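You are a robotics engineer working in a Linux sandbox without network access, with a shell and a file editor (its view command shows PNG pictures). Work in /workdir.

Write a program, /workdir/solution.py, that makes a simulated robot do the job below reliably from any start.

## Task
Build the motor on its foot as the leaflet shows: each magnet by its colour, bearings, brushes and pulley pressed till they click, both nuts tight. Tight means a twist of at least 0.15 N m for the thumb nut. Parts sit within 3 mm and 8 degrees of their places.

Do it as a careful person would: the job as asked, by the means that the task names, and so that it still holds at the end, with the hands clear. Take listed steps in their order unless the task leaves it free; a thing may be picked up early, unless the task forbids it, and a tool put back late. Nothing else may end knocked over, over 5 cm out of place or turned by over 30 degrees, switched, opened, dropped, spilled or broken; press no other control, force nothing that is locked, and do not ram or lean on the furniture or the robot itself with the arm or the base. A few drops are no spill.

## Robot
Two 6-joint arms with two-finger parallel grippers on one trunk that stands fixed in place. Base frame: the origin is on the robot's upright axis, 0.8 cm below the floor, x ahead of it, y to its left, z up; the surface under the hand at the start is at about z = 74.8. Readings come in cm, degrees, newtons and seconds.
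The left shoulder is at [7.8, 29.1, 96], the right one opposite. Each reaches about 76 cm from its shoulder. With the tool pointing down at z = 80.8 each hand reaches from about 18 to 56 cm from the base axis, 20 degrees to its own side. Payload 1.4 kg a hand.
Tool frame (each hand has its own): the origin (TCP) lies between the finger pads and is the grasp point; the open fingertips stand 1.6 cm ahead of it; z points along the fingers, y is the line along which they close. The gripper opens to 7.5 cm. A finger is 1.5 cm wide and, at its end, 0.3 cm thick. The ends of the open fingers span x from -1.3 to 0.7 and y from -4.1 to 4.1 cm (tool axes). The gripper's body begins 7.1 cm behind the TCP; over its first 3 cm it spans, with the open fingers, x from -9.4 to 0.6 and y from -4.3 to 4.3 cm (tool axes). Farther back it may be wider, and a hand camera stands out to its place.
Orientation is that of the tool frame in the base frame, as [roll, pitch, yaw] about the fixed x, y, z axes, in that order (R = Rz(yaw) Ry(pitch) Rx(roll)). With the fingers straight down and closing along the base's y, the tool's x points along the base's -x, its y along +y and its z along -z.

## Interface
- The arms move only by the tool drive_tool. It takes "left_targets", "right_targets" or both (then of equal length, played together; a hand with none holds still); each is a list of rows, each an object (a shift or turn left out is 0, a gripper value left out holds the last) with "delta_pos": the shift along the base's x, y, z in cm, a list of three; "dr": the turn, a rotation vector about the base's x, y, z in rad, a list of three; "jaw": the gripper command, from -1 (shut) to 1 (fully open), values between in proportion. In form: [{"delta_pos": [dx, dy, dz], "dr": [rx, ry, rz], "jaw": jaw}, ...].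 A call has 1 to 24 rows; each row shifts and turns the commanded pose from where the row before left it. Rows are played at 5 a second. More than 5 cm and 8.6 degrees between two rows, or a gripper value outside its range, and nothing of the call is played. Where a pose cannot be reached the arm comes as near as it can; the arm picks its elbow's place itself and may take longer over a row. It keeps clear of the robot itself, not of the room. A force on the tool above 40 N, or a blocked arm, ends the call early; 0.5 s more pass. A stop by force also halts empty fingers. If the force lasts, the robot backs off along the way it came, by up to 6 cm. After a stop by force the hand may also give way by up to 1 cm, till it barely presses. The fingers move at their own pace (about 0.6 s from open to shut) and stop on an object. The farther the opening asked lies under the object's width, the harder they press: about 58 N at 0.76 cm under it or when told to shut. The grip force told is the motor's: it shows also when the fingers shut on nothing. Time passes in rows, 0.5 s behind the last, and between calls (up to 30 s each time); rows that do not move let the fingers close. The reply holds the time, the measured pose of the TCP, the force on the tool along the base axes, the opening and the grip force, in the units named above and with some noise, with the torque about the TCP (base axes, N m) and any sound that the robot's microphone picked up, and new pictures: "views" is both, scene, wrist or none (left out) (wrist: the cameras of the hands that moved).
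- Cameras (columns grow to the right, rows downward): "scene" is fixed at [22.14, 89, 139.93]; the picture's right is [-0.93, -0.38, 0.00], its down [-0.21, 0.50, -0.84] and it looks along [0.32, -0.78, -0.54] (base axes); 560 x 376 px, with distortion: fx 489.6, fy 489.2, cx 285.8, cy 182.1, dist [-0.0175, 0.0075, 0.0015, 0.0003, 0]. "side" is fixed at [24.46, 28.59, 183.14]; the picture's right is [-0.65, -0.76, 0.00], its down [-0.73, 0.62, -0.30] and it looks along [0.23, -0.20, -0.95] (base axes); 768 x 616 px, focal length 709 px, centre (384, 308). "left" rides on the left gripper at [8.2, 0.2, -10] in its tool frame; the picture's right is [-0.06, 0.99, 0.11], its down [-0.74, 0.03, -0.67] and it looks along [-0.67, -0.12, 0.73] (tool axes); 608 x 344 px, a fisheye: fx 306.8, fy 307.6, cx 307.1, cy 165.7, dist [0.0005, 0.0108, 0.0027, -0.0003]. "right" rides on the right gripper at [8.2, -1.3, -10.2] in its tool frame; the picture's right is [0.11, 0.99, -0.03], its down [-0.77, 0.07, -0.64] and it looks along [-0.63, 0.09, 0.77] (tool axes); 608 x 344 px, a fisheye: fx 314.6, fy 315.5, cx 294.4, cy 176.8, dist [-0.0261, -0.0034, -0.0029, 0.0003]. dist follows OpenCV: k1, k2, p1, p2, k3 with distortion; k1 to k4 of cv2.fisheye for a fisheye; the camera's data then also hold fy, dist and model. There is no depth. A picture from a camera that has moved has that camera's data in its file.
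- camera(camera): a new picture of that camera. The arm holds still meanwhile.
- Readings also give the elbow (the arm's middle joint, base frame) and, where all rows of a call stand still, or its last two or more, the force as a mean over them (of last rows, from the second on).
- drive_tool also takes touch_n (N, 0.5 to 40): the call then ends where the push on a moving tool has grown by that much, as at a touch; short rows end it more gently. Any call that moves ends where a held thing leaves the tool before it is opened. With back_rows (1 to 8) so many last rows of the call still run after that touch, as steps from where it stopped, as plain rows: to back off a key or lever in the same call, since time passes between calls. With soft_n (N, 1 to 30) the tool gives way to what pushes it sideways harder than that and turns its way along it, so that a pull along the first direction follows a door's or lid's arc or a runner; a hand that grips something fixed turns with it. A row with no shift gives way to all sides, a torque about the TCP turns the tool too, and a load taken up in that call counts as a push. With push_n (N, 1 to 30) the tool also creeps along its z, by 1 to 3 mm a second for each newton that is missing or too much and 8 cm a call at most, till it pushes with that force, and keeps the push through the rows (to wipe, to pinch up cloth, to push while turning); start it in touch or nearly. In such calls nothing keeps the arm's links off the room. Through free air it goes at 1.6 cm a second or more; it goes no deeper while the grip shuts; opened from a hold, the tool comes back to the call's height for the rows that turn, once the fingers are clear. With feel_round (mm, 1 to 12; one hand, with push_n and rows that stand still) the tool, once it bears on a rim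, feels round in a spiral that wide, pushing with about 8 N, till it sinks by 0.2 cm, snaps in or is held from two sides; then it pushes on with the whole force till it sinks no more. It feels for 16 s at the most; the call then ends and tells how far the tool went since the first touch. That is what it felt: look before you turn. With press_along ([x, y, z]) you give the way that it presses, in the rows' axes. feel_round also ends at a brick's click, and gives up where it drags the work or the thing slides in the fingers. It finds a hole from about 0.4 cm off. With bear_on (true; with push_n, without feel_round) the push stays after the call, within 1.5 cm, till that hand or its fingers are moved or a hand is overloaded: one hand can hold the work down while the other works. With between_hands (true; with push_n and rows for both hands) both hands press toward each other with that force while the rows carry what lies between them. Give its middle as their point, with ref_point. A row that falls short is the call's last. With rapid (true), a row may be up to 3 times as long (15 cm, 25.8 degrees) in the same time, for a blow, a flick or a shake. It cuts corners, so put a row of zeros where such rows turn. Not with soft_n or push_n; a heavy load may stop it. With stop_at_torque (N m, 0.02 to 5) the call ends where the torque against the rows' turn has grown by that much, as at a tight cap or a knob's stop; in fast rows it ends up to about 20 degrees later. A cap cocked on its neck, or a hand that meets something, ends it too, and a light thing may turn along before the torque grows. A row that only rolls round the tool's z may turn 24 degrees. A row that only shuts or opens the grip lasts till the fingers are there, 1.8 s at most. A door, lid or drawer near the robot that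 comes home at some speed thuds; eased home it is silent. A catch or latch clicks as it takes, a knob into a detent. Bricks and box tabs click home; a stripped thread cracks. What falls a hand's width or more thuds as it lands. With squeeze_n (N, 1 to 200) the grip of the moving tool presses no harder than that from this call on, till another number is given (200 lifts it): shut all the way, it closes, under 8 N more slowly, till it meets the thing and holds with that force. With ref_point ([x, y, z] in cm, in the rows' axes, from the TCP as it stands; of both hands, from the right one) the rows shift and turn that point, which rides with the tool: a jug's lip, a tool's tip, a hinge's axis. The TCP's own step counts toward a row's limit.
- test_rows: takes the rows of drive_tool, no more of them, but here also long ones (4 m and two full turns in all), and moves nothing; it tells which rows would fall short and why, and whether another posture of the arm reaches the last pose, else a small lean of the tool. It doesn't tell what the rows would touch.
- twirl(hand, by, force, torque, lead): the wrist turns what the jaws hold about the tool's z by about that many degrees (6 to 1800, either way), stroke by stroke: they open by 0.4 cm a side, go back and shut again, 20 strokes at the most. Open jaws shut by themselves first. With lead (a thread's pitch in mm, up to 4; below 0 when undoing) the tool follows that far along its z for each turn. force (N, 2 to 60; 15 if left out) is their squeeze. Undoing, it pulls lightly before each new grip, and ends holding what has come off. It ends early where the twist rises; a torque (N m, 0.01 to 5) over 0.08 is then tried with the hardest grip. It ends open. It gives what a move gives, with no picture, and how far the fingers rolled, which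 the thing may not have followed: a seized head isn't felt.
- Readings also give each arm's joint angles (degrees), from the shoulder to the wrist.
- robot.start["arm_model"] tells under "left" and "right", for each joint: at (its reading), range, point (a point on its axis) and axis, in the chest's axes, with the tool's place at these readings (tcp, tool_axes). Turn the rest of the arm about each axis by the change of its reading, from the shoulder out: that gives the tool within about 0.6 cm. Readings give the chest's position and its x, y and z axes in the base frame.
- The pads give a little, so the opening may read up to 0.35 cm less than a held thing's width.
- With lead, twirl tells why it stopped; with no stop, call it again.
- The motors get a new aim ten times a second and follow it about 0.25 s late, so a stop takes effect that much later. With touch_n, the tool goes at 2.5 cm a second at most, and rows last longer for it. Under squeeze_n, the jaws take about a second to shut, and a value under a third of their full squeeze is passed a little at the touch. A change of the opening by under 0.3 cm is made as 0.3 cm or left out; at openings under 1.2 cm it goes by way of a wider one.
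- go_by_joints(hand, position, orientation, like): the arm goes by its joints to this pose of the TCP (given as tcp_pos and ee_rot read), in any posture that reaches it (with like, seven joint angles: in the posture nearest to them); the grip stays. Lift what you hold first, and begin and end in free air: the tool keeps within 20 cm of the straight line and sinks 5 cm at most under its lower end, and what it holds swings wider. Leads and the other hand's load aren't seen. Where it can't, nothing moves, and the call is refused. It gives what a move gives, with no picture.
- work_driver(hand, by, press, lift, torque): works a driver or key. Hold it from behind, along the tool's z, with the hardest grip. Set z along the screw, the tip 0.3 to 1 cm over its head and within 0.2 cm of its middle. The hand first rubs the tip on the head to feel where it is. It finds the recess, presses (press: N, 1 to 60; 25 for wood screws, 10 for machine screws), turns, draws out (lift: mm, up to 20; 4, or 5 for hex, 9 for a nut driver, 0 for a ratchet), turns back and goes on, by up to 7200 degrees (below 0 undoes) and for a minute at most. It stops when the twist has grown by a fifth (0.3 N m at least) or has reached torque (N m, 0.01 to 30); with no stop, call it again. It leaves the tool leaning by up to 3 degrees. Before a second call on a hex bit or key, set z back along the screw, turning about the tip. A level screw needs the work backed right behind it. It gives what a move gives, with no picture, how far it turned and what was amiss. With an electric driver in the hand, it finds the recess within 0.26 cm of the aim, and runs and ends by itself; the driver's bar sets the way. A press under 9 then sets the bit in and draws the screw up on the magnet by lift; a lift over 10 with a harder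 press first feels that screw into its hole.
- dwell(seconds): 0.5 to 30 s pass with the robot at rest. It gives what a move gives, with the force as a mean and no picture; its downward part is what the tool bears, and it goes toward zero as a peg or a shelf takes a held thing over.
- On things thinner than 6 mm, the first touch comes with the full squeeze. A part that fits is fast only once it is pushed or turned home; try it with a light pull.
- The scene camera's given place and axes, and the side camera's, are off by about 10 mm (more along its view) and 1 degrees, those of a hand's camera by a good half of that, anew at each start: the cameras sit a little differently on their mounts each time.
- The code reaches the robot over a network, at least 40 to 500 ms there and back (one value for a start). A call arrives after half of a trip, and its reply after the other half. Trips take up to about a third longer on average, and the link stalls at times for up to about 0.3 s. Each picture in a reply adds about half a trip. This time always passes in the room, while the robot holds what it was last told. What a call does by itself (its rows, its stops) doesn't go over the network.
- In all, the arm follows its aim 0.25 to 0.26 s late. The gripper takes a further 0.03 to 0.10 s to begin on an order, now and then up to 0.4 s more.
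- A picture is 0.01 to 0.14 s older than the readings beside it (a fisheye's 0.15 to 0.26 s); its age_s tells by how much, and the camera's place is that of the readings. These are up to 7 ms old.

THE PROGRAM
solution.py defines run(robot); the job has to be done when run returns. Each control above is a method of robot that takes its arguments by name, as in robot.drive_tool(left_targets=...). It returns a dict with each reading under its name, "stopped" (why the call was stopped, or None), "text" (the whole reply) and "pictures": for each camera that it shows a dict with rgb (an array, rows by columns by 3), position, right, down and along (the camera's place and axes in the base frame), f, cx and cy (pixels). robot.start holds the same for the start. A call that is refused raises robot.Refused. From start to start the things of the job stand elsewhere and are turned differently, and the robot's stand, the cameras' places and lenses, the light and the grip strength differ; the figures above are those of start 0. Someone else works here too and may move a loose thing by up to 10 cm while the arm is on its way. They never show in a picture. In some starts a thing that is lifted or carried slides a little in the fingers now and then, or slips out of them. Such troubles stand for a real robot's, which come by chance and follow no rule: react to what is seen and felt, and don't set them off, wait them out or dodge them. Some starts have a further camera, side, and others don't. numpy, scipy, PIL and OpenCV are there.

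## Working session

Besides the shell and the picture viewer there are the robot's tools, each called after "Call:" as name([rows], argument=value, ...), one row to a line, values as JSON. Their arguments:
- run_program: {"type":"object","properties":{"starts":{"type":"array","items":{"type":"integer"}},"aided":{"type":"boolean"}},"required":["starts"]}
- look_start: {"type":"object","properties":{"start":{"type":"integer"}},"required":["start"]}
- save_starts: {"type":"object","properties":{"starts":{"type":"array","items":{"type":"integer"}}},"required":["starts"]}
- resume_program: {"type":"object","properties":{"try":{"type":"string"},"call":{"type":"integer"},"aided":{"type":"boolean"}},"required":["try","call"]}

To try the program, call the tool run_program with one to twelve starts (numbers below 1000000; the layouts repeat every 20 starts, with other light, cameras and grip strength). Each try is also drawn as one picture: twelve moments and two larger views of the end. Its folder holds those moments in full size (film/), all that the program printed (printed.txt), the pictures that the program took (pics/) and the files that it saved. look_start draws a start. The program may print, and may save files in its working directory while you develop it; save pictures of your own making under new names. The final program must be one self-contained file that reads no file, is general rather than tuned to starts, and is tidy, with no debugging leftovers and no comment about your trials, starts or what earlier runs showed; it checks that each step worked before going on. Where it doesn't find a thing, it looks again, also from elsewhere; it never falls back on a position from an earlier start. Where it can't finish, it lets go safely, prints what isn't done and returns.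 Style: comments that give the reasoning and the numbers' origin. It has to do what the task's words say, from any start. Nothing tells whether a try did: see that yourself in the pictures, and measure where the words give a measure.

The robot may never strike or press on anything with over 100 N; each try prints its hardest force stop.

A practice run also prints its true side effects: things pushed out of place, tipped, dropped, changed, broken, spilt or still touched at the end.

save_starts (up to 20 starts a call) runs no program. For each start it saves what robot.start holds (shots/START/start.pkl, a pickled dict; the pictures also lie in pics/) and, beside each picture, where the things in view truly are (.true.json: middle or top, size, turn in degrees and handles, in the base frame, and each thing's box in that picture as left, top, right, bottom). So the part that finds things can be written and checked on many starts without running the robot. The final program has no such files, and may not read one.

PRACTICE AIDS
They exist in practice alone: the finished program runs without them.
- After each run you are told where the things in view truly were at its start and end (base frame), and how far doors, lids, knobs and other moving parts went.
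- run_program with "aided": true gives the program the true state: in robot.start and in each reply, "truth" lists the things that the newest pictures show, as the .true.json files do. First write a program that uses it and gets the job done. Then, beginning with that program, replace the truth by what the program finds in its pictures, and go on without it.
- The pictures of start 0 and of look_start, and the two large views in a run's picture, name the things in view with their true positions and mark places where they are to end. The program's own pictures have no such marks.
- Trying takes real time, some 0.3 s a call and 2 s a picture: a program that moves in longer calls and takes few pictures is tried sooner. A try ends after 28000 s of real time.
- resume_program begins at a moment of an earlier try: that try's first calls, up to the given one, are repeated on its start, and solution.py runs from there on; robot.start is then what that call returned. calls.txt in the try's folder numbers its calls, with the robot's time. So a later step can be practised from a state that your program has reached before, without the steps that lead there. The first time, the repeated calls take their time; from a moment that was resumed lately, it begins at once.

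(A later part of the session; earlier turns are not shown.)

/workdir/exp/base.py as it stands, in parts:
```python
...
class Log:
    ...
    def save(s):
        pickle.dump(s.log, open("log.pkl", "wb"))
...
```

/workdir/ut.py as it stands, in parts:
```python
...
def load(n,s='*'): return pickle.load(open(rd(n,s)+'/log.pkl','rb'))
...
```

```bash
cd /workdir && head -c 1500 runs/038_start98/calls.txt; echo; grep -n -i "other arm" runs/038_start{89,90,98}/calls.txt | cut -c1-400 | head -12; wc -l runs/038_start9{7,8}/calls.txt
```

```text
1 2.9 s drive_tool
2 5.3 s drive_tool
3 5.5 s camera
4 9.8 s drive_tool
5 9.9 s camera
6 15.4 s drive_tool
7 16.2 s drive_tool
8 16.3 s camera
9 20.3 s drive_tool
10 20.4 s camera
11 24.5 s drive_tool
12 24.6 s camera
13 27.9 s drive_tool
14 28.0 s camera
15 32.3 s drive_tool
16 32.4 s camera
17 35.0 s drive_tool
18 35.1 s camera
19 38.8 s drive_tool
20 38.9 s camera
21 42.0 s drive_tool
22 42.1 s camera
23 43.7 s drive_tool
24 43.9 s camera
25 48.2 s drive_tool
26 48.3 s camera
27 53.8 s drive_tool
28 54.6 s drive_tool
29 54.8 s camera
30 58.9 s drive_tool
31 59.0 s camera
32 63.1 s drive_tool
33 63.2 s camera
34 66.5 s drive_tool
35 66.6 s camera
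36 70.9 s drive_tool
37 71.0 s camera
38 73.5 s drive_tool
39 73.7 s camera
40 77.4 s drive_tool
41 77.5 s camera
42 80.6 s drive_tool
43 80.7 s camera
44 113.5 s drive_tool
45 113.6 s camera
46 115.7 s drive_tool
47 117.9 s drive_tool
48 118.0 s camera
49 119.1 s drive_tool
50 120.0 s drive_tool
51 120.8 s drive_tool
52 122.0 s drive_tool
53 122.2 s camera
54 124.5 s drive_tool
55 128.4 s drive_tool
56 128.5 s camera
57 131.0 s drive_tool
58 132.2 s drive_tool
59 133.5 s drive_tool
60 134.7 s drive_tool
61 136.9 s drive_tool
62 137.1 s camera
63 139.4 s drive_tool
64 145.2 s drive_tool
65 148.0 s drive_tool
66 148.2 s camera
67 150.0 s drive_tool
68 151.8 s drive_tool
69 152.0 s camera
70 153.0 s drive_tool
71 153.8 s drive_tool
72 154.7 s drive_tool
73 155.5 s drive_tool
74 157.2 s drive_tool
75 157.4 s camera
76 159.8 s drive_to
 1078 runs/038_start97/calls.txt
 2059 runs/038_start98/calls.txt
 3137 total
```

```bash
cd /workdir && cat exp/aid.py exp/full.py exp/cfg.py exp/drop.py mk.sh sy.sh; ls runs/037_start75 | head -30; grep -n -i "other arm\|each other" runs/03[3-7]_start*/say.txt | cut -c1-330 | head -20
```

```text
def populate(w,V,truth):
    f=[t for t in truth if t['name']=='motor foot'][0];w.scale=sc=f['size'][0]/12.4;dz=w.table.z-f['foot_top_z'][0]
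    w.room.bodies=[body_of(t,dz,sc) for t in truth if t['name'] in KIND and t['centre'][1]<69]
    for b in w.room.bodies:
        vs=sorted([v for v in V if v.shows(v.project(b.middle()[None]))[0]],key=lambda v:np.linalg.norm(v.T[:3,3]-b.middle()))[:3]
        Fit([b],vs,on_table(2,.3),w.room.without(b))
    w.room.map_unknown()
def alltruth(r):
    out=[]
    for _,_,o in r.log:
        for t in o.get('truth') or []:
            if not any(u['name']==t['name'] and np.linalg.norm(np.subtract(u['centre'],t['centre']))<.5 for u in out): out.append(t)
    return out
def part(w,kind,i=0): return [b for b in w.room.bodies if b.kind==kind][i]
def tr(*names): return ' '.join('<%s %s y%d t%d %s>'%(t['name'][-4:],t['centre'][:2],t['yaw'],t['tilt'],t['foot_top_z']) for t in ROBOT.truth or [] if any(n in t['name'] for n in names)).replace(',','')
def resume(r,run,name):
    import glob
    s=os.getcwd().split('_start')[1].split('_')[0]
    global BASE
    d=f'/workdir/runs/{run:03d}_start{s}';BASE=int([l for l in open(d+'/say.txt') if l.strip().endswith('CHECKPOINT '+name)][-1].split()[0][1:])
    return restore(d+f'/ck_{name}.pkl')

SN=[0]
def snap(w,name):
    SN[0]+=1
    for v in w.views: v.floats=None
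    with open(f"snap_{SN[0]:02d}_{name.replace(' ','')}.pkl","wb") as f: P(f).dump((w.views,w.room.bodies,[(a.held,a.hold) for a in w.arms]))

View.sure=True;Worker.searches=1;Worker.doubted=set();Worker.sweeps=0;Worker.sweep_way=np.zeros(3);Worker.sweep_extra=0;Worker.flaws=[];Worker.block_drawn=False

def main(r):
    S=int(os.getcwd().split('_start')[1].split('_')[0]);n,k0=RES.get(S,(0,-1)) if r.start['clock']>0 or 'mock' in os.getcwd() else (0,-1)
    w=resume(r,n,'%02d'%k0) if n else Job(r)
    for k,(name,*step) in enumerate(w.steps()):
        if k<=k0 or k>LAST: continue
        say('=====',k,name)
        if not w.attempt(*step): print('GAVE UP',name);break
        checkpoint('%02d'%k,w)
    w.withdraw()
    print('clicks',w.clicks(),w.flaws)
RES={};LAST=99;TRIES=8

DROPS={60:('bearing','shield'),61:('red magnet','fan'),62:('blue magnet','brush'),63:('armature','pulley'),64:('spacer','nut'),65:('can','brush'),66:('shield','fan'),68:('can','nut'),69:('spacer','bearing2','pulley'),19:('can',)}
_bring=Job.bring;_done=set()
def bring(self,kind,*a,**k):
    out=_bring(self,kind,*a,**k);arm=out[0]
    S=int(os.getcwd().split('_start')[1].split('_')[0]);name=kind+'2'*(kind=='bearing' and len(self.motor)>3)
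    if name in DROPS.get(S,()) and name not in _done:
        _done.add(name);g=np.random.default_rng(S+len(_done));d=about(UP,g.uniform(0,360))[:,0]*g.uniform(1,3)
        self.slide(arm,d+UP*.5);say('DROP',kind,d);print('practice drop',kind)
        arm.play([arm.command]*2,jaw=min(arm.width+1.2,OPEN));arm.play([arm.command]*4,jaw=0)
        raise Failure('dropped')
    return out
Job.bring=bring
cat src/*.py exp/dev.py "$@" > solution.py; python3 chk.py
# sy.sh RUN START [grep] : compact say.txt ; env A,B = call range, T tail, C columns
cat runs/$(printf %03d $1)_start$2/say.txt | grep -v '^    ' | awk -v a=${A:-0} -v b=${B:-99999} '{n=substr($1,2)+0; if(n>=a&&n<=b)print}' | sed 's/ t[0-9]* / /; s/  */ /g; s/\[ /[/g; s/ \]/]/g; s/\(\.[0-9][0-9]\)[0-9]*/\1/g; s/\b0\././g' | grep -E "${3:-.}" | cut -c1-${C:-150} | tail -${T:-70}
calls.txt
ck_00.pkl
ck_01.pkl
ck_02.pkl
ck_03.pkl
ck_04.pkl
ck_05.pkl
ck_06.pkl
ck_07.pkl
ck_08.pkl
ck_09.pkl
ck_10.pkl
ck_11.pkl
ck_12.pkl
ck_13.pkl
ck_14.pkl
ck_15.pkl
ck_16.pkl
film
film.png
log.pkl
pics
printed.txt
say.txt
snap_01_bearing.pkl
snap_02_doneredmagnet.pkl
snap_03_donebluemagnet.pkl
snap_04_armature.pkl
snap_05_armature.pkl
snap_06_donearmature.pkl
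runs/036_start60/say.txt:181:#838 t1831   TEXT ['right hand out of reach, approached as far as the arm can: row 11 (row 11: the arm would meet the other arm; short by 1.4 cm and 3.0 degrees)'] ['right hand out of reach, approached as far as the arm can']
runs/036_start65/say.txt:124:#479 t815   TEXT ['right hand out of reach, approached as far as the arm can: row 21 (row 21: the arm would meet the other arm; short by 0.3 cm and 2.0 degrees)', 'the left upper arm leant on something, up to 5 N'] ['right hand out of reach, approached as far as the arm can', 'the left upper arm lean
runs/036_start65/say.txt:202:#793 t1346   TEXT ['right hand out of reach, approached as far as the arm can: row 22 (row 22: the arm would meet the other arm; short by 1.5 cm and 0.0 degrees)', 'the left upper arm leant on something, up to 4 N'] ['right hand out of reach, approached as far as the arm can', 'the left upper arm lea
runs/036_start65/say.txt:367:#1360 t2306   TEXT ['right hand out of reach, approached as far as the arm can: row 20 (row 20: the arm would meet the other arm; short by 0.3 cm and 1.0 degrees)'] ['right hand out of reach, approached as far as the arm can']
runs/036_start69/say.txt:51:#239 t431   TEXT ['right hand out of reach, approached as far as the arm can: row 4 (row 4: the arm would meet the other arm; short by 0.6 cm and 3.0 degrees)'] ['right hand out of reach, approached as far as the arm can']
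runs/036_start69/say.txt:52:#239 t431 FAILURE the arms are in each other's way ['fit_lower_bearing', 'bring', 'bring', 'fetch', 'pinch', 'go', 'follow', 'play'] <foot [33.3 5.8] y-19 t0 [74.9 83.9]> <ture [37.4 -7.2] y142 t0 [74.9 85.2]> <acer [49.0 -24.5] y63 t0 [74.9 75.7]> < can [62.1 23.7] y-85 t0 [74.9 80.7]> <ield [49.6 27
runs/037_start46/say.txt:419:#2336 t4352   TEXT ['left hand out of reach, approached as far as the arm can: row 10 (row 10: the arm would meet the other arm; short by 2.8 cm and 3.0 degrees)'] ['left hand out of reach, approached as far as the arm can']
runs/037_start46/say.txt:420:#2341 t4370   TEXT ['left hand out of reach, approached as far as the arm can: row 4 (row 4: the arm would meet the other arm; short by 1.1 cm and 2.0 degrees)'] ['left hand out of reach, approached as far as the arm can']
runs/037_start75/say.txt:230:#980 t1626   TEXT ['right hand out of reach, approached as far as the arm can: row 3 (row 3: the arm would meet the other arm; short by 0.8 cm and 2.0 degrees)'] ['right hand out of reach, approached as far as the arm can']
runs/037_start75/say.txt:233:#981 t1638   TEXT ['right hand out of reach, approached as far as the arm can: row 1 (row 1: the arm would meet the other arm; short by 2.3 cm and 2.0 degrees)'] ['right hand out of reach, approached as far as the arm can']
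runs/037_start75/say.txt:234:#981 t1638 FAILURE the arms are in each other's way ['fit_brush', 'bring', 'bring', 'fetch', 'get_at', 'scoop', 'comb', 'go', 'follow', 'play'] <foot [35.2 6.2] y-2 t0 [73.9 83.7]> <ture [35.2 6.2] y-52 t0 [75.7 86.9]> <acer [35.2 6.2] y-112 t0 [81.0 81.8]> < can [35.1 6.2] y81 t0 [75.6 81.9]> <ield 
runs/037_start75/say.txt:235:#982 t1638   TEXT ['left hand out of reach, approached as far as the arm can: row 1 (row 1: the arm would meet the other arm; short by 0.8 cm and 2.0 degrees)'] ['left hand out of reach, approached as far as the arm can']
runs/037_start75/say.txt:236:#982 t1638 FAILURE the arms are in each other's way ['free_hands', 'grip', 'play'] <foot [35.2 6.2] y-2 t0 [73.9 83.7]> <ture [35.2 6.2] y-52 t0 [75.7 86.9]> <acer [35.2 6.2] y-112 t0 [81.0 81.8]> < can [35.1 6.2] y81 t0 [75.6 81.9]> <ield [35.2 6.2] y178 t0 [81.9 83.2]> < fan [38.3 36.1] y-82 t0 [73
runs/037_start76/say.txt:289:#1533 t2533   TEXT ['left hand out of reach, approached as far as the arm can: row 19 (row 19: the arm would meet the other arm; short by 1.6 cm and 2.0 degrees)'] ['left hand out of reach, approached as far as the arm can']
runs/037_start76/say.txt:290:#1533 t2533 FAILURE the arms are in each other's way ['fit_fan', 'onto_shaft', 'bring', 'bring', 'fetch', 'pinch', 'go', 'follow', 'play'] <foot [36.2 0.2] y173 t0 [74.0 84.0]> <ture [36.2 0.2] y115 t0 [75.9 87.4]> <acer [36.2 0.2] y-100 t0 [81.3 82.1]> < can [36.2 0.2] y98 t0 [75.7 82.2]> <ield [36.
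```

```bash
cd /workdir && cat src/i_watch.py && sed -n 1,140p src/k_fitter.py
```

```text
# ---------------------------------------------------------------- choosing where to look from

class Outlook:
    """What a hand's camera would see from a tool pose."""
    project = View.project

    def __init__(self, arm, tool, width):
        self.lens, self.T = arm.lens, tool @ arm.mount
        self.hands = lambda: ((tool, width), (arm.other.tool(), arm.other.width))


def insight(view, body, others, point, reach):
    """How well (an inverse covariance) a body's edges round a point tell its place in a view."""
    eye = view.T[:3, 3]
    points, directions = body.edges(eye)
    near = np.linalg.norm(points - point, axis=1) < reach
    points, directions = points[near], directions[near]
    seen = unhidden(view, points, [b for b in others if b is not body], 0.25)
    across = unit(np.cross(points[seen] - eye, directions[seen])) * view.lens.focal[0] / np.linalg.norm(point - eye)
    # An edge is placed to 0.3 pixels at best; but a dozen points or fewer are easily laid on some other thing's edges.
    return across.T @ across / (20 + len(across)) / 0.3 ** 2 / (1 + (12 / max(len(across), 1)) ** 3)


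def outlooks(room, arm, point, rng, near=21, far=35, count=9000):
    """Joint angles, well clear of everything, from which the arm's camera has a point in its picture."""
    azimuth, height = rng.uniform(0, 2 * math.pi, count), np.radians(rng.uniform(15, 70, count))
    along = np.c_[np.cos(azimuth) * np.cos(height), np.sin(azimuth) * np.cos(height), -np.sin(height)]
    right = unit(np.cross(UP, along))
    # The point is to lie in the half of the picture that the fingers leave free.
    aside = Rotation.from_euler("ZYX", rng.uniform([-170, -34, -19], [170, 34, -3], (count, 3)), degrees=True).as_matrix()
    cameras = np.tile(np.eye(4), (count, 1, 1))
    cameras[:, :3, :3] = np.stack([right, np.cross(along, right), along], -1) @ aside
    cameras[:, :3, 3] = point - along * rng.uniform(near, far, (count, 1))
    q, margins = arm.kin.solve(cameras @ inverse(arm.mount))
    q = q[margins > 6]
    for every in (6, 1):
        balls = arm_balls(arm, q, OPEN)[:, ::-every]
        q = q[(room.gaps(balls).min(1) > 2.2) & (room.arm_gaps(arm, balls).min(1) > 1.5)]
    return q


def travel(arm, q):
    """About how many cm the hand moves on the way to joint angles."""
    return np.linalg.norm((q - arm.angles()) * LEVERS, axis=-1)


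def insights(room, views, body, point, reach):
    return sum((insight(view, body, room.bodies, point, reach) for view in views), np.eye(3) / 0.3 ** 2)


def best_outlooks(room, arm, bodies, point, known, rng, reach, stay):
    """Where an arm's camera adds most to what the known views tell of the bodies' places round a point; None is to stay."""
    before = [insights(room, known, body, point, reach) for body in bodies]

    def doubt(q):
        view, apart = Outlook(arm, arm.kin.forward(q), OPEN), room.arm_gaps(arm, arm_balls(arm, q, OPEN)).min()
        after = [H + insight(view, body, room.bodies, point, reach) for body, H in zip(bodies, before)]
        variance = sum(np.trace(np.linalg.inv(H)) for H in after)
        return variance * np.interp(apart, [0.5, 1.5, 4], [100, 1.6, 1])

    found = [(doubt(q) * (1 + travel(arm, q) / 150), q) for q in outlooks(room, arm, point, rng)[:70]]
    if stay and arm.width > OPEN - 0.5:
        found.append((0.8 * doubt(arm.angles()), None))
    return [q for _, q in sorted(found, key=lambda pair: pair[0])]


# ---------------------------------------------------------------- guiding a part to its place

class Fitter(Worker):
    """Brings a held part to a place on the motor within a fraction of a millimetre."""

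    def tie(self, view):
        """Fits the motor's edges in a view, within what is doubtful of the view's own pose."""
        copies, lever = [body.at(body.T) for body in self.motor], np.eye(6)
        lever[3:, :3] = np.cross(np.eye(3), view.T[:3, 3] - copies[0].middle())
        doubt = lever @ np.linalg.inv(view.information) @ lever.T * 4 + spread(0.1, 0.04) ** 2
        others = self.room.without(*self.motor)
        return Fit(copies, [view], np.linalg.cholesky(doubt), others, rounds=3 - view.sure, search=not view.sure, zoom=0.0)

    def look_at_motor(self, arm, shaken=0.0):
        """A view whose pose is tied to the motor's edges, so that errors of the table's map drop out.

        If the hand may have shaken the motor by some cm, or its edges are missed, the motor is first found anew.
        """
        view = self.look(arm)
        fit = self.tie(view)
        if view.sure and (shaken or fit.support < 0.27):
            bases = [on_table(8 * shift, shift) for shift in (max(shaken, 0.05), 0.35, 1.2)]
            wide = widening_fit(self.motor, [view], bases, self.room.without(*self.motor), 0.3)  # dbg=
            if np.abs(wide.twist * [6, 6, 6, 1, 1, 1]).max() > 0.1 or wide.support < 0.27:  # dbg
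                say("  motor moved", wide.twist[2:5] * [57, 1, 1], "sup %.2f %.2f" % (fit.support, wide.support), wide.count, view.patches)
            fit = self.tie(view)
        if fit.support < 0.17 and fit.count > 60:
            self.views = [view]  # dbg
            snap(self, "lost")
            raise Failure("the motor isn't where it was")
        view.T = inverse(fit.change) @ view.T
        arm.believe(view.T @ inverse(arm.mount))
        return view

    def find_motor(self):
        """Finds the foot anew, with all that is on it, and measures the kit's size from close by."""
        foot, others = self.motor[0], self.room.without(*self.motor)
        views = self.look_round(foot.T[:3, 3])
        if not views:
            raise Failure("there is no room to look at the motor")
        for found in Finder(self.room, views, others, foot.T[:3, 3]).collect(["foot"], self.scale):
            # Once parts hide its coloured marks, the foot looks the same after half a turn.
            flipped = len(self.motor) > 2 and found.T[:3, 0] @ foot.T[:3, 0] < 0
            change = found.T @ pose(about(UP, 180 * flipped)) @ inverse(foot.T)
            for body in self.motor:
                body.T = change @ body.T
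        fit = Fit(self.motor, views, on_table(2, 0.2), others)
        say("motor at", foot.T[:2, 3], "%.0f" % signed_angle(np.eye(3)[0], foot.T[:3, 0], UP), "sup %.2f size %.3f %.3f" % (fit.support, self.scale, fit.size), tr("foot"))
        if fit.support < 0.25:
            raise Failure("the motor isn't found")
        if len(self.motor) == 1:
            self.scale *= fit.size
            for body in self.room.bodies:
                body.scale = self.scale

    def watch(self, arm, bodies, point, known, reach, stay=True):
        """A view that adds to the known ones. Should it put the motor elsewhere, these go along."""
        before = self.motor[0].T
        for q in best_outlooks(self.room, arm, bodies, point, known, self.rng, reach, stay)[:8]:
            with contextlib.suppress(Failure):
                if q is not None:
                    self.go(arm, q, OPEN, polite=True)
                break
        new = self.look_at_motor(arm)
        for view in known:
            view.T = self.motor[0].T @ inverse(before) @ view.T
            if view.arm is not arm:
                view.arm.believe(view.T @ inverse(view.arm.mount))
        return new

    def aim(self, arm, goal, point, care, plumb):
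        """Sets the held part plumb over the pose goal(), or so that the shoulder alone lowers it there. Returns its height."""
        inside, tilt = apply(arm.hold, point), 1.0 if arm.held.shape.radius > 4 else 2.0
        # Each correction scatters by about as much as is asked for, so the demand is eased from one to the next.
        for patience in (0.8, 1.1, 1.4, 1.8, 2.4, np.inf):
            T = goal()
            if is_round(arm.held):
                T = T @ pose(about(UP, signed_angle(T[:3, 0], arm.held.T[:3, 0], T[:3, 2])))
            T, way = T @ inverse(arm.hold), UP if plumb else arm.sinking(inside) / arm.sinking(inside)[2]
            miss, askew = apply(arm.tool(), inside) - apply(T, inside), np.degrees(difference(arm.tool(), T)[:3])
            height, before = miss[2], arm.q
            if max(np.linalg.norm(miss - way * height) / care, np.linalg.norm(askew) / tilt, abs(height - 0.5) / 0.2) < patience:
                break
            if height < 0.15 or np.linalg.norm(miss - way * 0.45) > 0.5:
                self.glide(arm, shifted(T, 1.3 * UP), shifted(T, 0.5 * way), free=height > 0.15)
            else:
                arm.trim(shifted(T, way * np.clip(height, 0.35, 0.6)), inside, across=care, along=0.2, tilt=tilt, tries=2)
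            if arm.q is before:
                break
            self.look_at_motor(arm)
        say("  aimed", patience, miss - way * height, "h %.2f" % height, askew)
        return height

    def sight(self, arm, target, point):
        """Measures, with both cameras, the held part and the loose part that it is to go onto."""
        body, reach, hold = arm.held, max(3.0, arm.held.shape.radius), arm.hold
        views, loose = [self.look_at_motor(arm, 0.05)], [body] + [target] * (target.kind == "armature" and self.sway > 0.3)
        for outlook in range(3):
            arm.hold, body.T = hold, arm.tool() @ hold
            views.append(self.watch(arm.other, [body, target], apply(body.T, point), views, reach, stay=not outlook))
            doubts = [np.linalg.inv(insights(self.room, views, each, apply(body.T, point), reach)) for each in loose]
            vague = math.sqrt(max(doubt[:2, :2].trace() for doubt in doubts))
            fit = self.measure_hold(arm, views)
            say("  vague %.3f" % vague)
            # A part mostly stays within a millimetre of where it was taken, so more than that needs a second witness.
            if vague < 0.08 and fit.support > 0.33 and (outlook or np.linalg.norm(fit.twist[3:]) < 0.22):
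                break
        self.views = views  # dbg
        if fit.support < 0.27:
            raise Failure(f"the {body.kind} isn't held as it was taken")
        if target.kind == "armature":
            if self.sway < 1:
                target.T = pose(None, self.motor[0].world([0, 0, self.motor[0].local(target.T[:3, 3])[2]]))
            basis = spread((self.sway, self.sway, 0), (0.02 * self.sway, 0.02 * self.sway, 0.05))
            fit = Fit([target], views, basis, self.room.without(target), rounds=4, pivot=target.T[:3, 3])  # dbg=
            say("  armature", fit.twist * [57, 57, 57, 1, 1, 1], "sup %.2f" % fit.support, target.T[:2, 2] * 57)

    def offer(self, arm, gate, target, point=(0, 0, 0), care=0.04, beyond=0.7, plumb=False):
        """Measures and aims the held part above the pose gate(), and lowers it to some cm beyond that."""
        self.glide(arm, *(shifted(gate() @ inverse(arm.hold), height * UP) for height in (1.3, 0.7)))
        self.sight(arm, target, point)
        depth = self.aim(arm, gate, point, care, plumb) + beyond
        if plumb:
            self.slide(arm, -depth * UP, 0.3, free=False)
        else:
            self.lower(arm, depth, apply(arm.hold, point))

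    def enter(self, arm, gate, target, depth, seat, guided):
        """Leads the held part into an opening, and on to a seat if there is one; gate() is its pose at the mouth.

        The shoulder alone lowers it most exactly, but on a slant, for which a part that is guided already has little room.
        """
        def is_in():
            self.look_at_motor(arm, 0.1)
            sunk = gate()[:3, 3] - arm.held.T[:3, 3]
            say("  enter", shift, "at", -sunk)
            return sunk[2] > depth and np.linalg.norm(sunk[:2]) < 0.6
```

```bash
cd /workdir && cat off.py | head -50; cat exp/dev.py | head -70; sed -n '/^class Kinematics/,/^class \|^def /p' src/a_geom.py | head -90
```

```text
import sys;sys.path.insert(0,'/workdir')
from ut import *
_s=''.join(open(f).read() for f in sorted(glob.glob('/workdir/src/*.py'))+['/workdir/exp/dev.py']);open('/tmp/allsrc.py','w').write(_s);exec(compile(_s,'/tmp/allsrc.py','exec'))
def say(*a): print(*a)
def ck(n,s,name): return restore(rd(n,s)+f'/ck_{name}.pkl')
def zoom(v,bodies,half=None,n=400,P=None,draw=True,gam=.65):
    P=bodies[0].middle() if P is None else P;half=half or bodies[0].shape.radius*1.05
    c=v.T[:3,3];z=unit(P-c);x=unit(np.cross(z,UP));y=np.cross(z,x)
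    g=np.linspace(-half,half,n);U,W=np.meshgrid(g,g)
    uv=v.project(P+U[...,None]*x+W[...,None]*y).astype(np.float32)
    im=cv2.remap(np.ascontiguousarray(v.rgb[:,:,::-1]),uv,None,cv2.INTER_LANCZOS4);im=(255*(im/255.)**gam).astype(np.uint8)
    for b in bodies if draw else ():
        p,_=b.edges(c);p=p[unhidden(v,p,[o for o in bodies if o is not b])]-c;p=p*(np.linalg.norm(P-c)/(p@z))[:,None]
        for a in (np.c_[p@x,p@y]/half+1)/2*(n-1): cv2.circle(im,tuple(int(k) for k in a*16),14,(255,0,255),-1,cv2.LINE_AA,4)
    return im
def mosaic(tb,V):
    S=np.zeros(MAP_SIZE[::-1]+(3,));W=np.zeros(MAP_SIZE[::-1])
    for v in V:
        uv,sh=tb.lookup(v);w=(cv2.remap(v.free,uv,None,cv2.INTER_LINEAR)>.99)*sh**6
        S+=cv2.remap(v.rgb,uv,None,cv2.INTER_LINEAR)*w[...,None];W+=w
    return np.ascontiguousarray((S/(W[...,None]+1e-30))[...,::-1].astype(np.uint8).transpose(1,0,2)[::-1,::-1])
def snapshot(n,s,k): return restore(glob.glob(rd(n,s)+f'/snap_{k:02d}_*')[0])
def drawballs(im,v,P,half,B):
    c=v.T[:3,3];z=unit(P-c);x=unit(np.cross(z,UP));y=np.cross(z,x);n=len(im)
    p=B[:,:3]-c;k=np.linalg.norm(P-c)/(p@z);p=p*k[:,None]
    for a,r in zip((np.c_[p@x,p@y]/half+1)/2*(n-1),B[:,3]*k/half*n/2): cv2.circle(im,tuple(int(u) for u in a),int(abs(r)),(0,255,255),1,cv2.LINE_AA)
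    return im
def joints(n,s,side,a,b,base=0):
    L=load(n,s);k=Kinematics(pickle.load(open(f'/workdir/shots/{s%20}/start.pkl','rb')),side);q0=None;c=np.zeros(6)
    for j in range(a-base,min(b-base+1,len(L))):
        nm,kk,o=L[j]
        if side+'_targets' not in kk: print(j+base,nm);continue
        q=np.array(o[side+'_joint angles'])[[0,1,3,4,5,6]]
        if q0 is None: q0=q;print(q0)
        else: c=c+sum(np.degrees(np.linalg.solve(k.jacobian(q),np.r_[r['dr'],r['delta_pos']])) for r in kk[side+'_targets'])
        print(j+base,len(kk[side+'_targets']),'c',' '.join('%5.1f'%x for x in c),' q',' '.join('%5.1f'%x for x in q-q0),'F',' '.join('%3.0f'%x for x in o[side+'_contact_force']))
exec(open('/workdir/exp/aid.py').read())
from tr import truth as _truth
def surveyed(s,fit=True):
    n=13 if s in(0,7,12,18) else 21;w,V=ck(n,s,'survey');T=_truth(s) if n==13 else pickle.load(open(rd(n,s)+'/truth.pkl','rb'))
    for v in V: v.floats=None
    if fit: populate(w,V,T)
    return w,V,T
def nearest(V,b,n=3): return sorted([v for v in V if v.shows(v.project(b.middle()[None]))[0]],key=lambda v:np.linalg.norm(v.T[:3,3]-b.middle()))[:n]
SURVEYED=[*range(15),18]
def views_at(w,n,s,a,b,base=0):
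    """rebuild the registered views of calls a..b"""
    import json
    L=load(n,s);cams=[i for i,l in enumerate(L) if l[0]=='camera']
    fs=sorted([f for f in glob.glob(rd(n,s)+'/pics/*.png') if not os.path.basename(f).startswith('000_')],key=lambda f:int(os.path.basename(f).split('_')[0]))[-len(cams):]

import pickle, time, os, traceback, sys
np.set_printoptions(suppress=True, precision=2, linewidth=200)
class Log:
    def __init__(s, robot):
        s.r = robot; s.log = [("start", {}, robot.start)]; s.start = robot.start; s.Refused = robot.Refused; s.last = robot.start; s.truth=robot.start.get("truth")
    def __getattr__(s, n):
        if n.startswith('__'): raise AttributeError(n)
        f = getattr(s.r, n)
        def g(**k):
            t = time.time()
            o = f(**k); o["wall"] = time.time() - t
            s.log.append((n, k, {a:b for a,b in o.items() if a!='pictures'}))
            if "left_tcp_pos" in o: s.last = o
            if o.get("truth"): s.truth=o["truth"]
            x=[l for l in o["text"].split("\n") if not l.startswith(("left_","right_","clock","chest","left joints","right joints"))]
            if any(x) and n!="camera": say("  TEXT",x,[k for k in o if k not in s.start and 'mean' not in k and 'joints allow' not in k and k!='wall'])
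            return o
        return g
def say(*a):
    with open("say.txt","a") as f: print("#%d t%.0f"%(len(ROBOT.log)-1+BASE,ROBOT.last["clock"]),*a,file=f)
class P(pickle.Pickler):
    def persistent_id(s,o):
        if isinstance(o,Log): return ("robot",)
        if isinstance(o,Shape): return ("shape",[k for k in SHAPES if SHAPES[k] is o][0])
        if isinstance(o,type) and globals().get(o.__name__) is o and o.__module__==Log.__module__: return ("class",o.__name__)
class U(pickle.Unpickler):
    def persistent_load(s,p): return ROBOT if p[0]=="robot" else SHAPES[p[1]] if p[0]=="shape" else globals()[p[1]]
def checkpoint(name,state):
    with open(f"ck_{name}.pkl","wb") as f: P(f).dump(state)
    say("CHECKPOINT",name)
def restore(path): return U(open(path,"rb")).load()
ROBOT=None;BASE=0
def run(robot):
    global ROBOT
    ROBOT = r = Log(robot)
    try: main(r)
    except Exception as e:
        say(traceback.format_exc()); print('CRASH',repr(e)[:150])
    finally: pickle.dump(r.log, open("log.pkl", "wb"))
KIND={'ball bearing':'bearing','black pulley':'pulley','blue magnet':'blue magnet','red magnet':'red magnet','brass spacer':'spacer','cooling fan':'fan','copper armature':'armature','end shield':'shield','motor foot':'foot','parts block':'block','steel motor can':'can','thumb nut':'nut','yellow carbon brush':'brush'}
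def body_of(t,dz,scale):
    k=KIND[t['name']];R=about(UP,t['yaw'])@about([1,0,0],t['tilt']*(-1 if k=='red magnet' else 1))
    b=Body(k,pose(R),scale);b.T[:3,3]=np.array(t['centre'])-b.middle();b.T[2,3]+=t['foot_top_z'][0]+dz-b.corners()[:,2].min();return b
class Kinematics:
    """An arm as robot.start describes it: an upright axis, three level ones in a plane, and two more in the wrist."""
    JOINTS = (0, 1, 3, 4, 5, 6)        # the third of the seven readings is no joint and stays at 0

    def __init__(self, start, side):
        m = start["arm_model"][side]
        chest = pose(np.array(start["chest axes"]).T, start["chest position"])
        j = list(self.JOINTS)
        self.shift = np.zeros(3)       # how far the arm's base truly is from the model's
        self.q0 = np.array(m["at"])[j]
        self.range = np.array(m["range"])[j]
        self.points = apply(chest, np.array(m["point"])[j])
        self.axes = unit(np.array(m["axis"])[j] @ chest[:3, :3].T)
        u, _, vt = np.linalg.svd(np.array(m["tool_axes"]).T)
        self.tool0 = chest @ pose(u @ vt, m["tcp"])
        # In this posture all axes lie along the base's, so the lengths for the closed-form solution can be read off.
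        square = np.array([0.0, 0.0, 90.0, 90.0, 90.0, 0.0])
        links = self.links(square)
        self.points = np.array([apply(T, p) for T, p in zip(links, self.points)])
        self.axes = np.array([T[:3, :3] @ a for T, a in zip(links, self.axes)]).round()
        self.tool0, self.q0 = links[-1] @ self.tool0, square
        self.base = self.points[0]
        self.shoulder = self.points[1] - [self.base[0], self.base[1], 0]
        self.upper = np.linalg.norm(self.points[2] - self.points[1])
        fore = self.points[3] - self.points[2]
        self.fore, self.crank = np.linalg.norm(fore), math.atan2(fore[2], fore[0])
        self.wrist0 = np.array([*self.points[5][:2], self.points[4][2]])
        self.neck = self.points[3][2] - self.wrist0[2]
        self.wrist = apply(inverse(self.tool0), self.wrist0)
        self.mirror = self.axes[0][2]

    def links(self, q):
        """How each link has moved from the posture q0, for one or many sets of joint angles."""
        screws = np.zeros((6, 4, 4))
        screws[:, :3, :3] = np.cross(np.eye(3), self.axes[:, None])
        screws[:, :3, 3] = np.cross(self.points, self.axes)
        angle = np.radians(q - self.q0)[..., None, None]
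        turns = np.eye(4) + np.sin(angle) * screws + (1 - np.cos(angle)) * (screws @ screws)
        return list(itertools.accumulate(np.moveaxis(turns, -3, 0), np.matmul, initial=pose(None, self.shift)))[1:]

    def forward(self, q):
        return self.links(q)[-1] @ self.tool0

    def solve(self, T):
        """Joint angles for one or many tool poses, and how many degrees they stay clear of every limit."""
        T = np.asarray(T)
        R = T[..., :3, :3]
        w = T[..., :3, 3] + R @ self.wrist - self.shift - [self.base[0], self.base[1], 0]
        az = np.arctan2(w[..., 1], w[..., 0])
        out = np.stack([np.cos(az), np.sin(az), 0 * az], -1)
        side = np.cross(UP, out)
        z = R[..., 2]
        pitch = np.arctan2((z * out).sum(-1), -z[..., 2])
        swing = np.arcsin(np.clip((z * side).sum(-1), -1, 1))
        ahead = out * np.cos(pitch)[..., None] + UP * np.sin(pitch)[..., None]
        roll = np.arctan2((np.cross(-ahead, R[..., 0]) * z).sum(-1), (-ahead * R[..., 0]).sum(-1))
        r = np.hypot(w[..., 0], w[..., 1]) - self.neck * np.sin(pitch) - self.shoulder[0]
        h = w[..., 2] + self.neck * np.cos(pitch) - self.shoulder[2]
        d = np.hypot(r, h)
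        c = (self.upper ** 2 + self.fore ** 2 - d * d) / (2 * self.upper * self.fore)
        elbow = np.arccos(np.clip(c, -1, 1)) - self.crank
        lift = np.arctan2(r, h) - np.arccos(np.clip((self.upper ** 2 + d * d - self.fore ** 2) / (2 * self.upper * d), -1, 1))
        q = np.degrees(np.stack([self.mirror * az, lift, math.pi - elbow, elbow - lift - pitch,
                                 math.pi / 2 - self.mirror * swing, self.mirror * roll], -1))
        margin = np.minimum(q - self.range[:, 0], self.range[:, 1] - q).min(-1)
        # A stretched elbow counts as a limit too, and so does a wrist within 18 cm, where the camera would meet the shoulder.
        return q, np.min([margin, 5 * (self.upper + self.fore - d), 3 * (np.hypot(w[..., 0], w[..., 1]) - 18)], 0)

    def jacobian(self, q, point=None):
        """Turn (rad) and shift (cm) of the tool at a point, for one radian of each joint."""
        links = np.array(self.links(q))
        point = (links[-1] @ self.tool0)[:3, 3] if point is None else point
        axes = np.einsum("jab,jb->ja", links[:, :3, :3], self.axes)
        pivots = np.einsum("jab,jb->ja", links[:, :3, :3], self.points) + links[:, :3, 3]
        return np.vstack([axes.T, np.cross(axes, point - pivots).T])

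    def refine(self, q, T):
        """Joint readings come in tenths of a degree; the TCP, in tenths of a millimetre, sharpens them."""
        weight = np.array([1 / math.radians(0.1)] * 3 + [1 / 0.015] * 3)
        J = self.jacobian(q) * weight[:, None] * math.radians(1)
        miss = weight * difference(shifted(T, self.shift), self.forward(q))
        return q + np.linalg.solve(J.T @ J + np.eye(6) / 0.1 ** 2, J.T @ miss)
```

```bash
cd /workdir && export OMP_NUM_THREADS=1 && cat > t_.py <<'E'
import pickle,glob,re,numpy as np,collections
rows=[];ev=[];C=collections.Counter()
for f in sorted(glob.glob('runs/0[23]*/log.pkl')):
    n=int(f.split('/')[1][:3])
    if n<23: continue
    try: L=pickle.load(open(f,'rb'))
    except Exception as e: continue
    s=int(f.split('start')[1].split('/')[0].split('_')[0])
    for i,(nm,k,o) in enumerate(L):
        if 'left_joint angles' not in o or nm=='camera': continue
        t=o['text']
        flag=1*('other arm' in t)+2*('leant on' in t or 'struck' in t)
        rows.append([n,s,i,flag,*np.array(o['left_joint angles'])[[0,1,3,4,5,6]],*np.array(o['right_joint angles'])[[0,1,3,4,5,6]],o['left_grip_width'],o['right_grip_width']])
        for l in t.split('\n'):
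            if l and not l.startswith(("left_","right_","clock","chest","left joints","right joints")):
                C[(n>=33,re.sub(r'[-0-9.]+','#',l)[:150])]+=1
                if flag&2 and 'leant' in l: ev.append((n,s,i,l))
np.save('/tmp/pairs.npy',np.array(rows))
print(len(rows))
for k,v in sorted(C.items(),key=lambda kv:-kv[1]):
    if k[0]: print(v,k[1])
print(*ev,sep='\n')
E
python3 t_.py 2>&1 | head -70
```

```text
113095
279 heard: snap
17 left hand out of reach, approached as far as the arm can: row # (row #: joint # at its end (# is at the shoulder); short by # cm and # degrees)
16 stopped in row # (left hand): the held thing left the tool; the commanded pose is now the measured one
7 right hand out of reach, approached as far as the arm can: row # (row #: the arm would meet the other arm; short by # cm and # degrees)
5 right hand out of reach, approached as far as the arm can: row # (row #: the arm can't take that pose from this posture; short by # cm and # degrees)
4 the left upper arm leant on something, up to # N
4 left hand out of reach, approached as far as the arm can: row # (row #: the arm would meet the other arm; short by # cm and # degrees)
3 stopped in row # (right hand): the held thing left the tool; the commanded pose is now the measured one
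2 right hand out of reach, approached as far as the arm can: row # (row #: the arm is stretched; short by # cm and # degrees)
2 heard: thud
2 heard: pop
(36, 65, 479, 'the left upper arm leant on something, up to 5 N')
(36, 65, 480, 'the left upper arm leant on something, up to 5 N')
(36, 65, 793, 'the left upper arm leant on something, up to 4 N')
(36, 65, 794, 'the left upper arm leant on something, up to 4 N')
```

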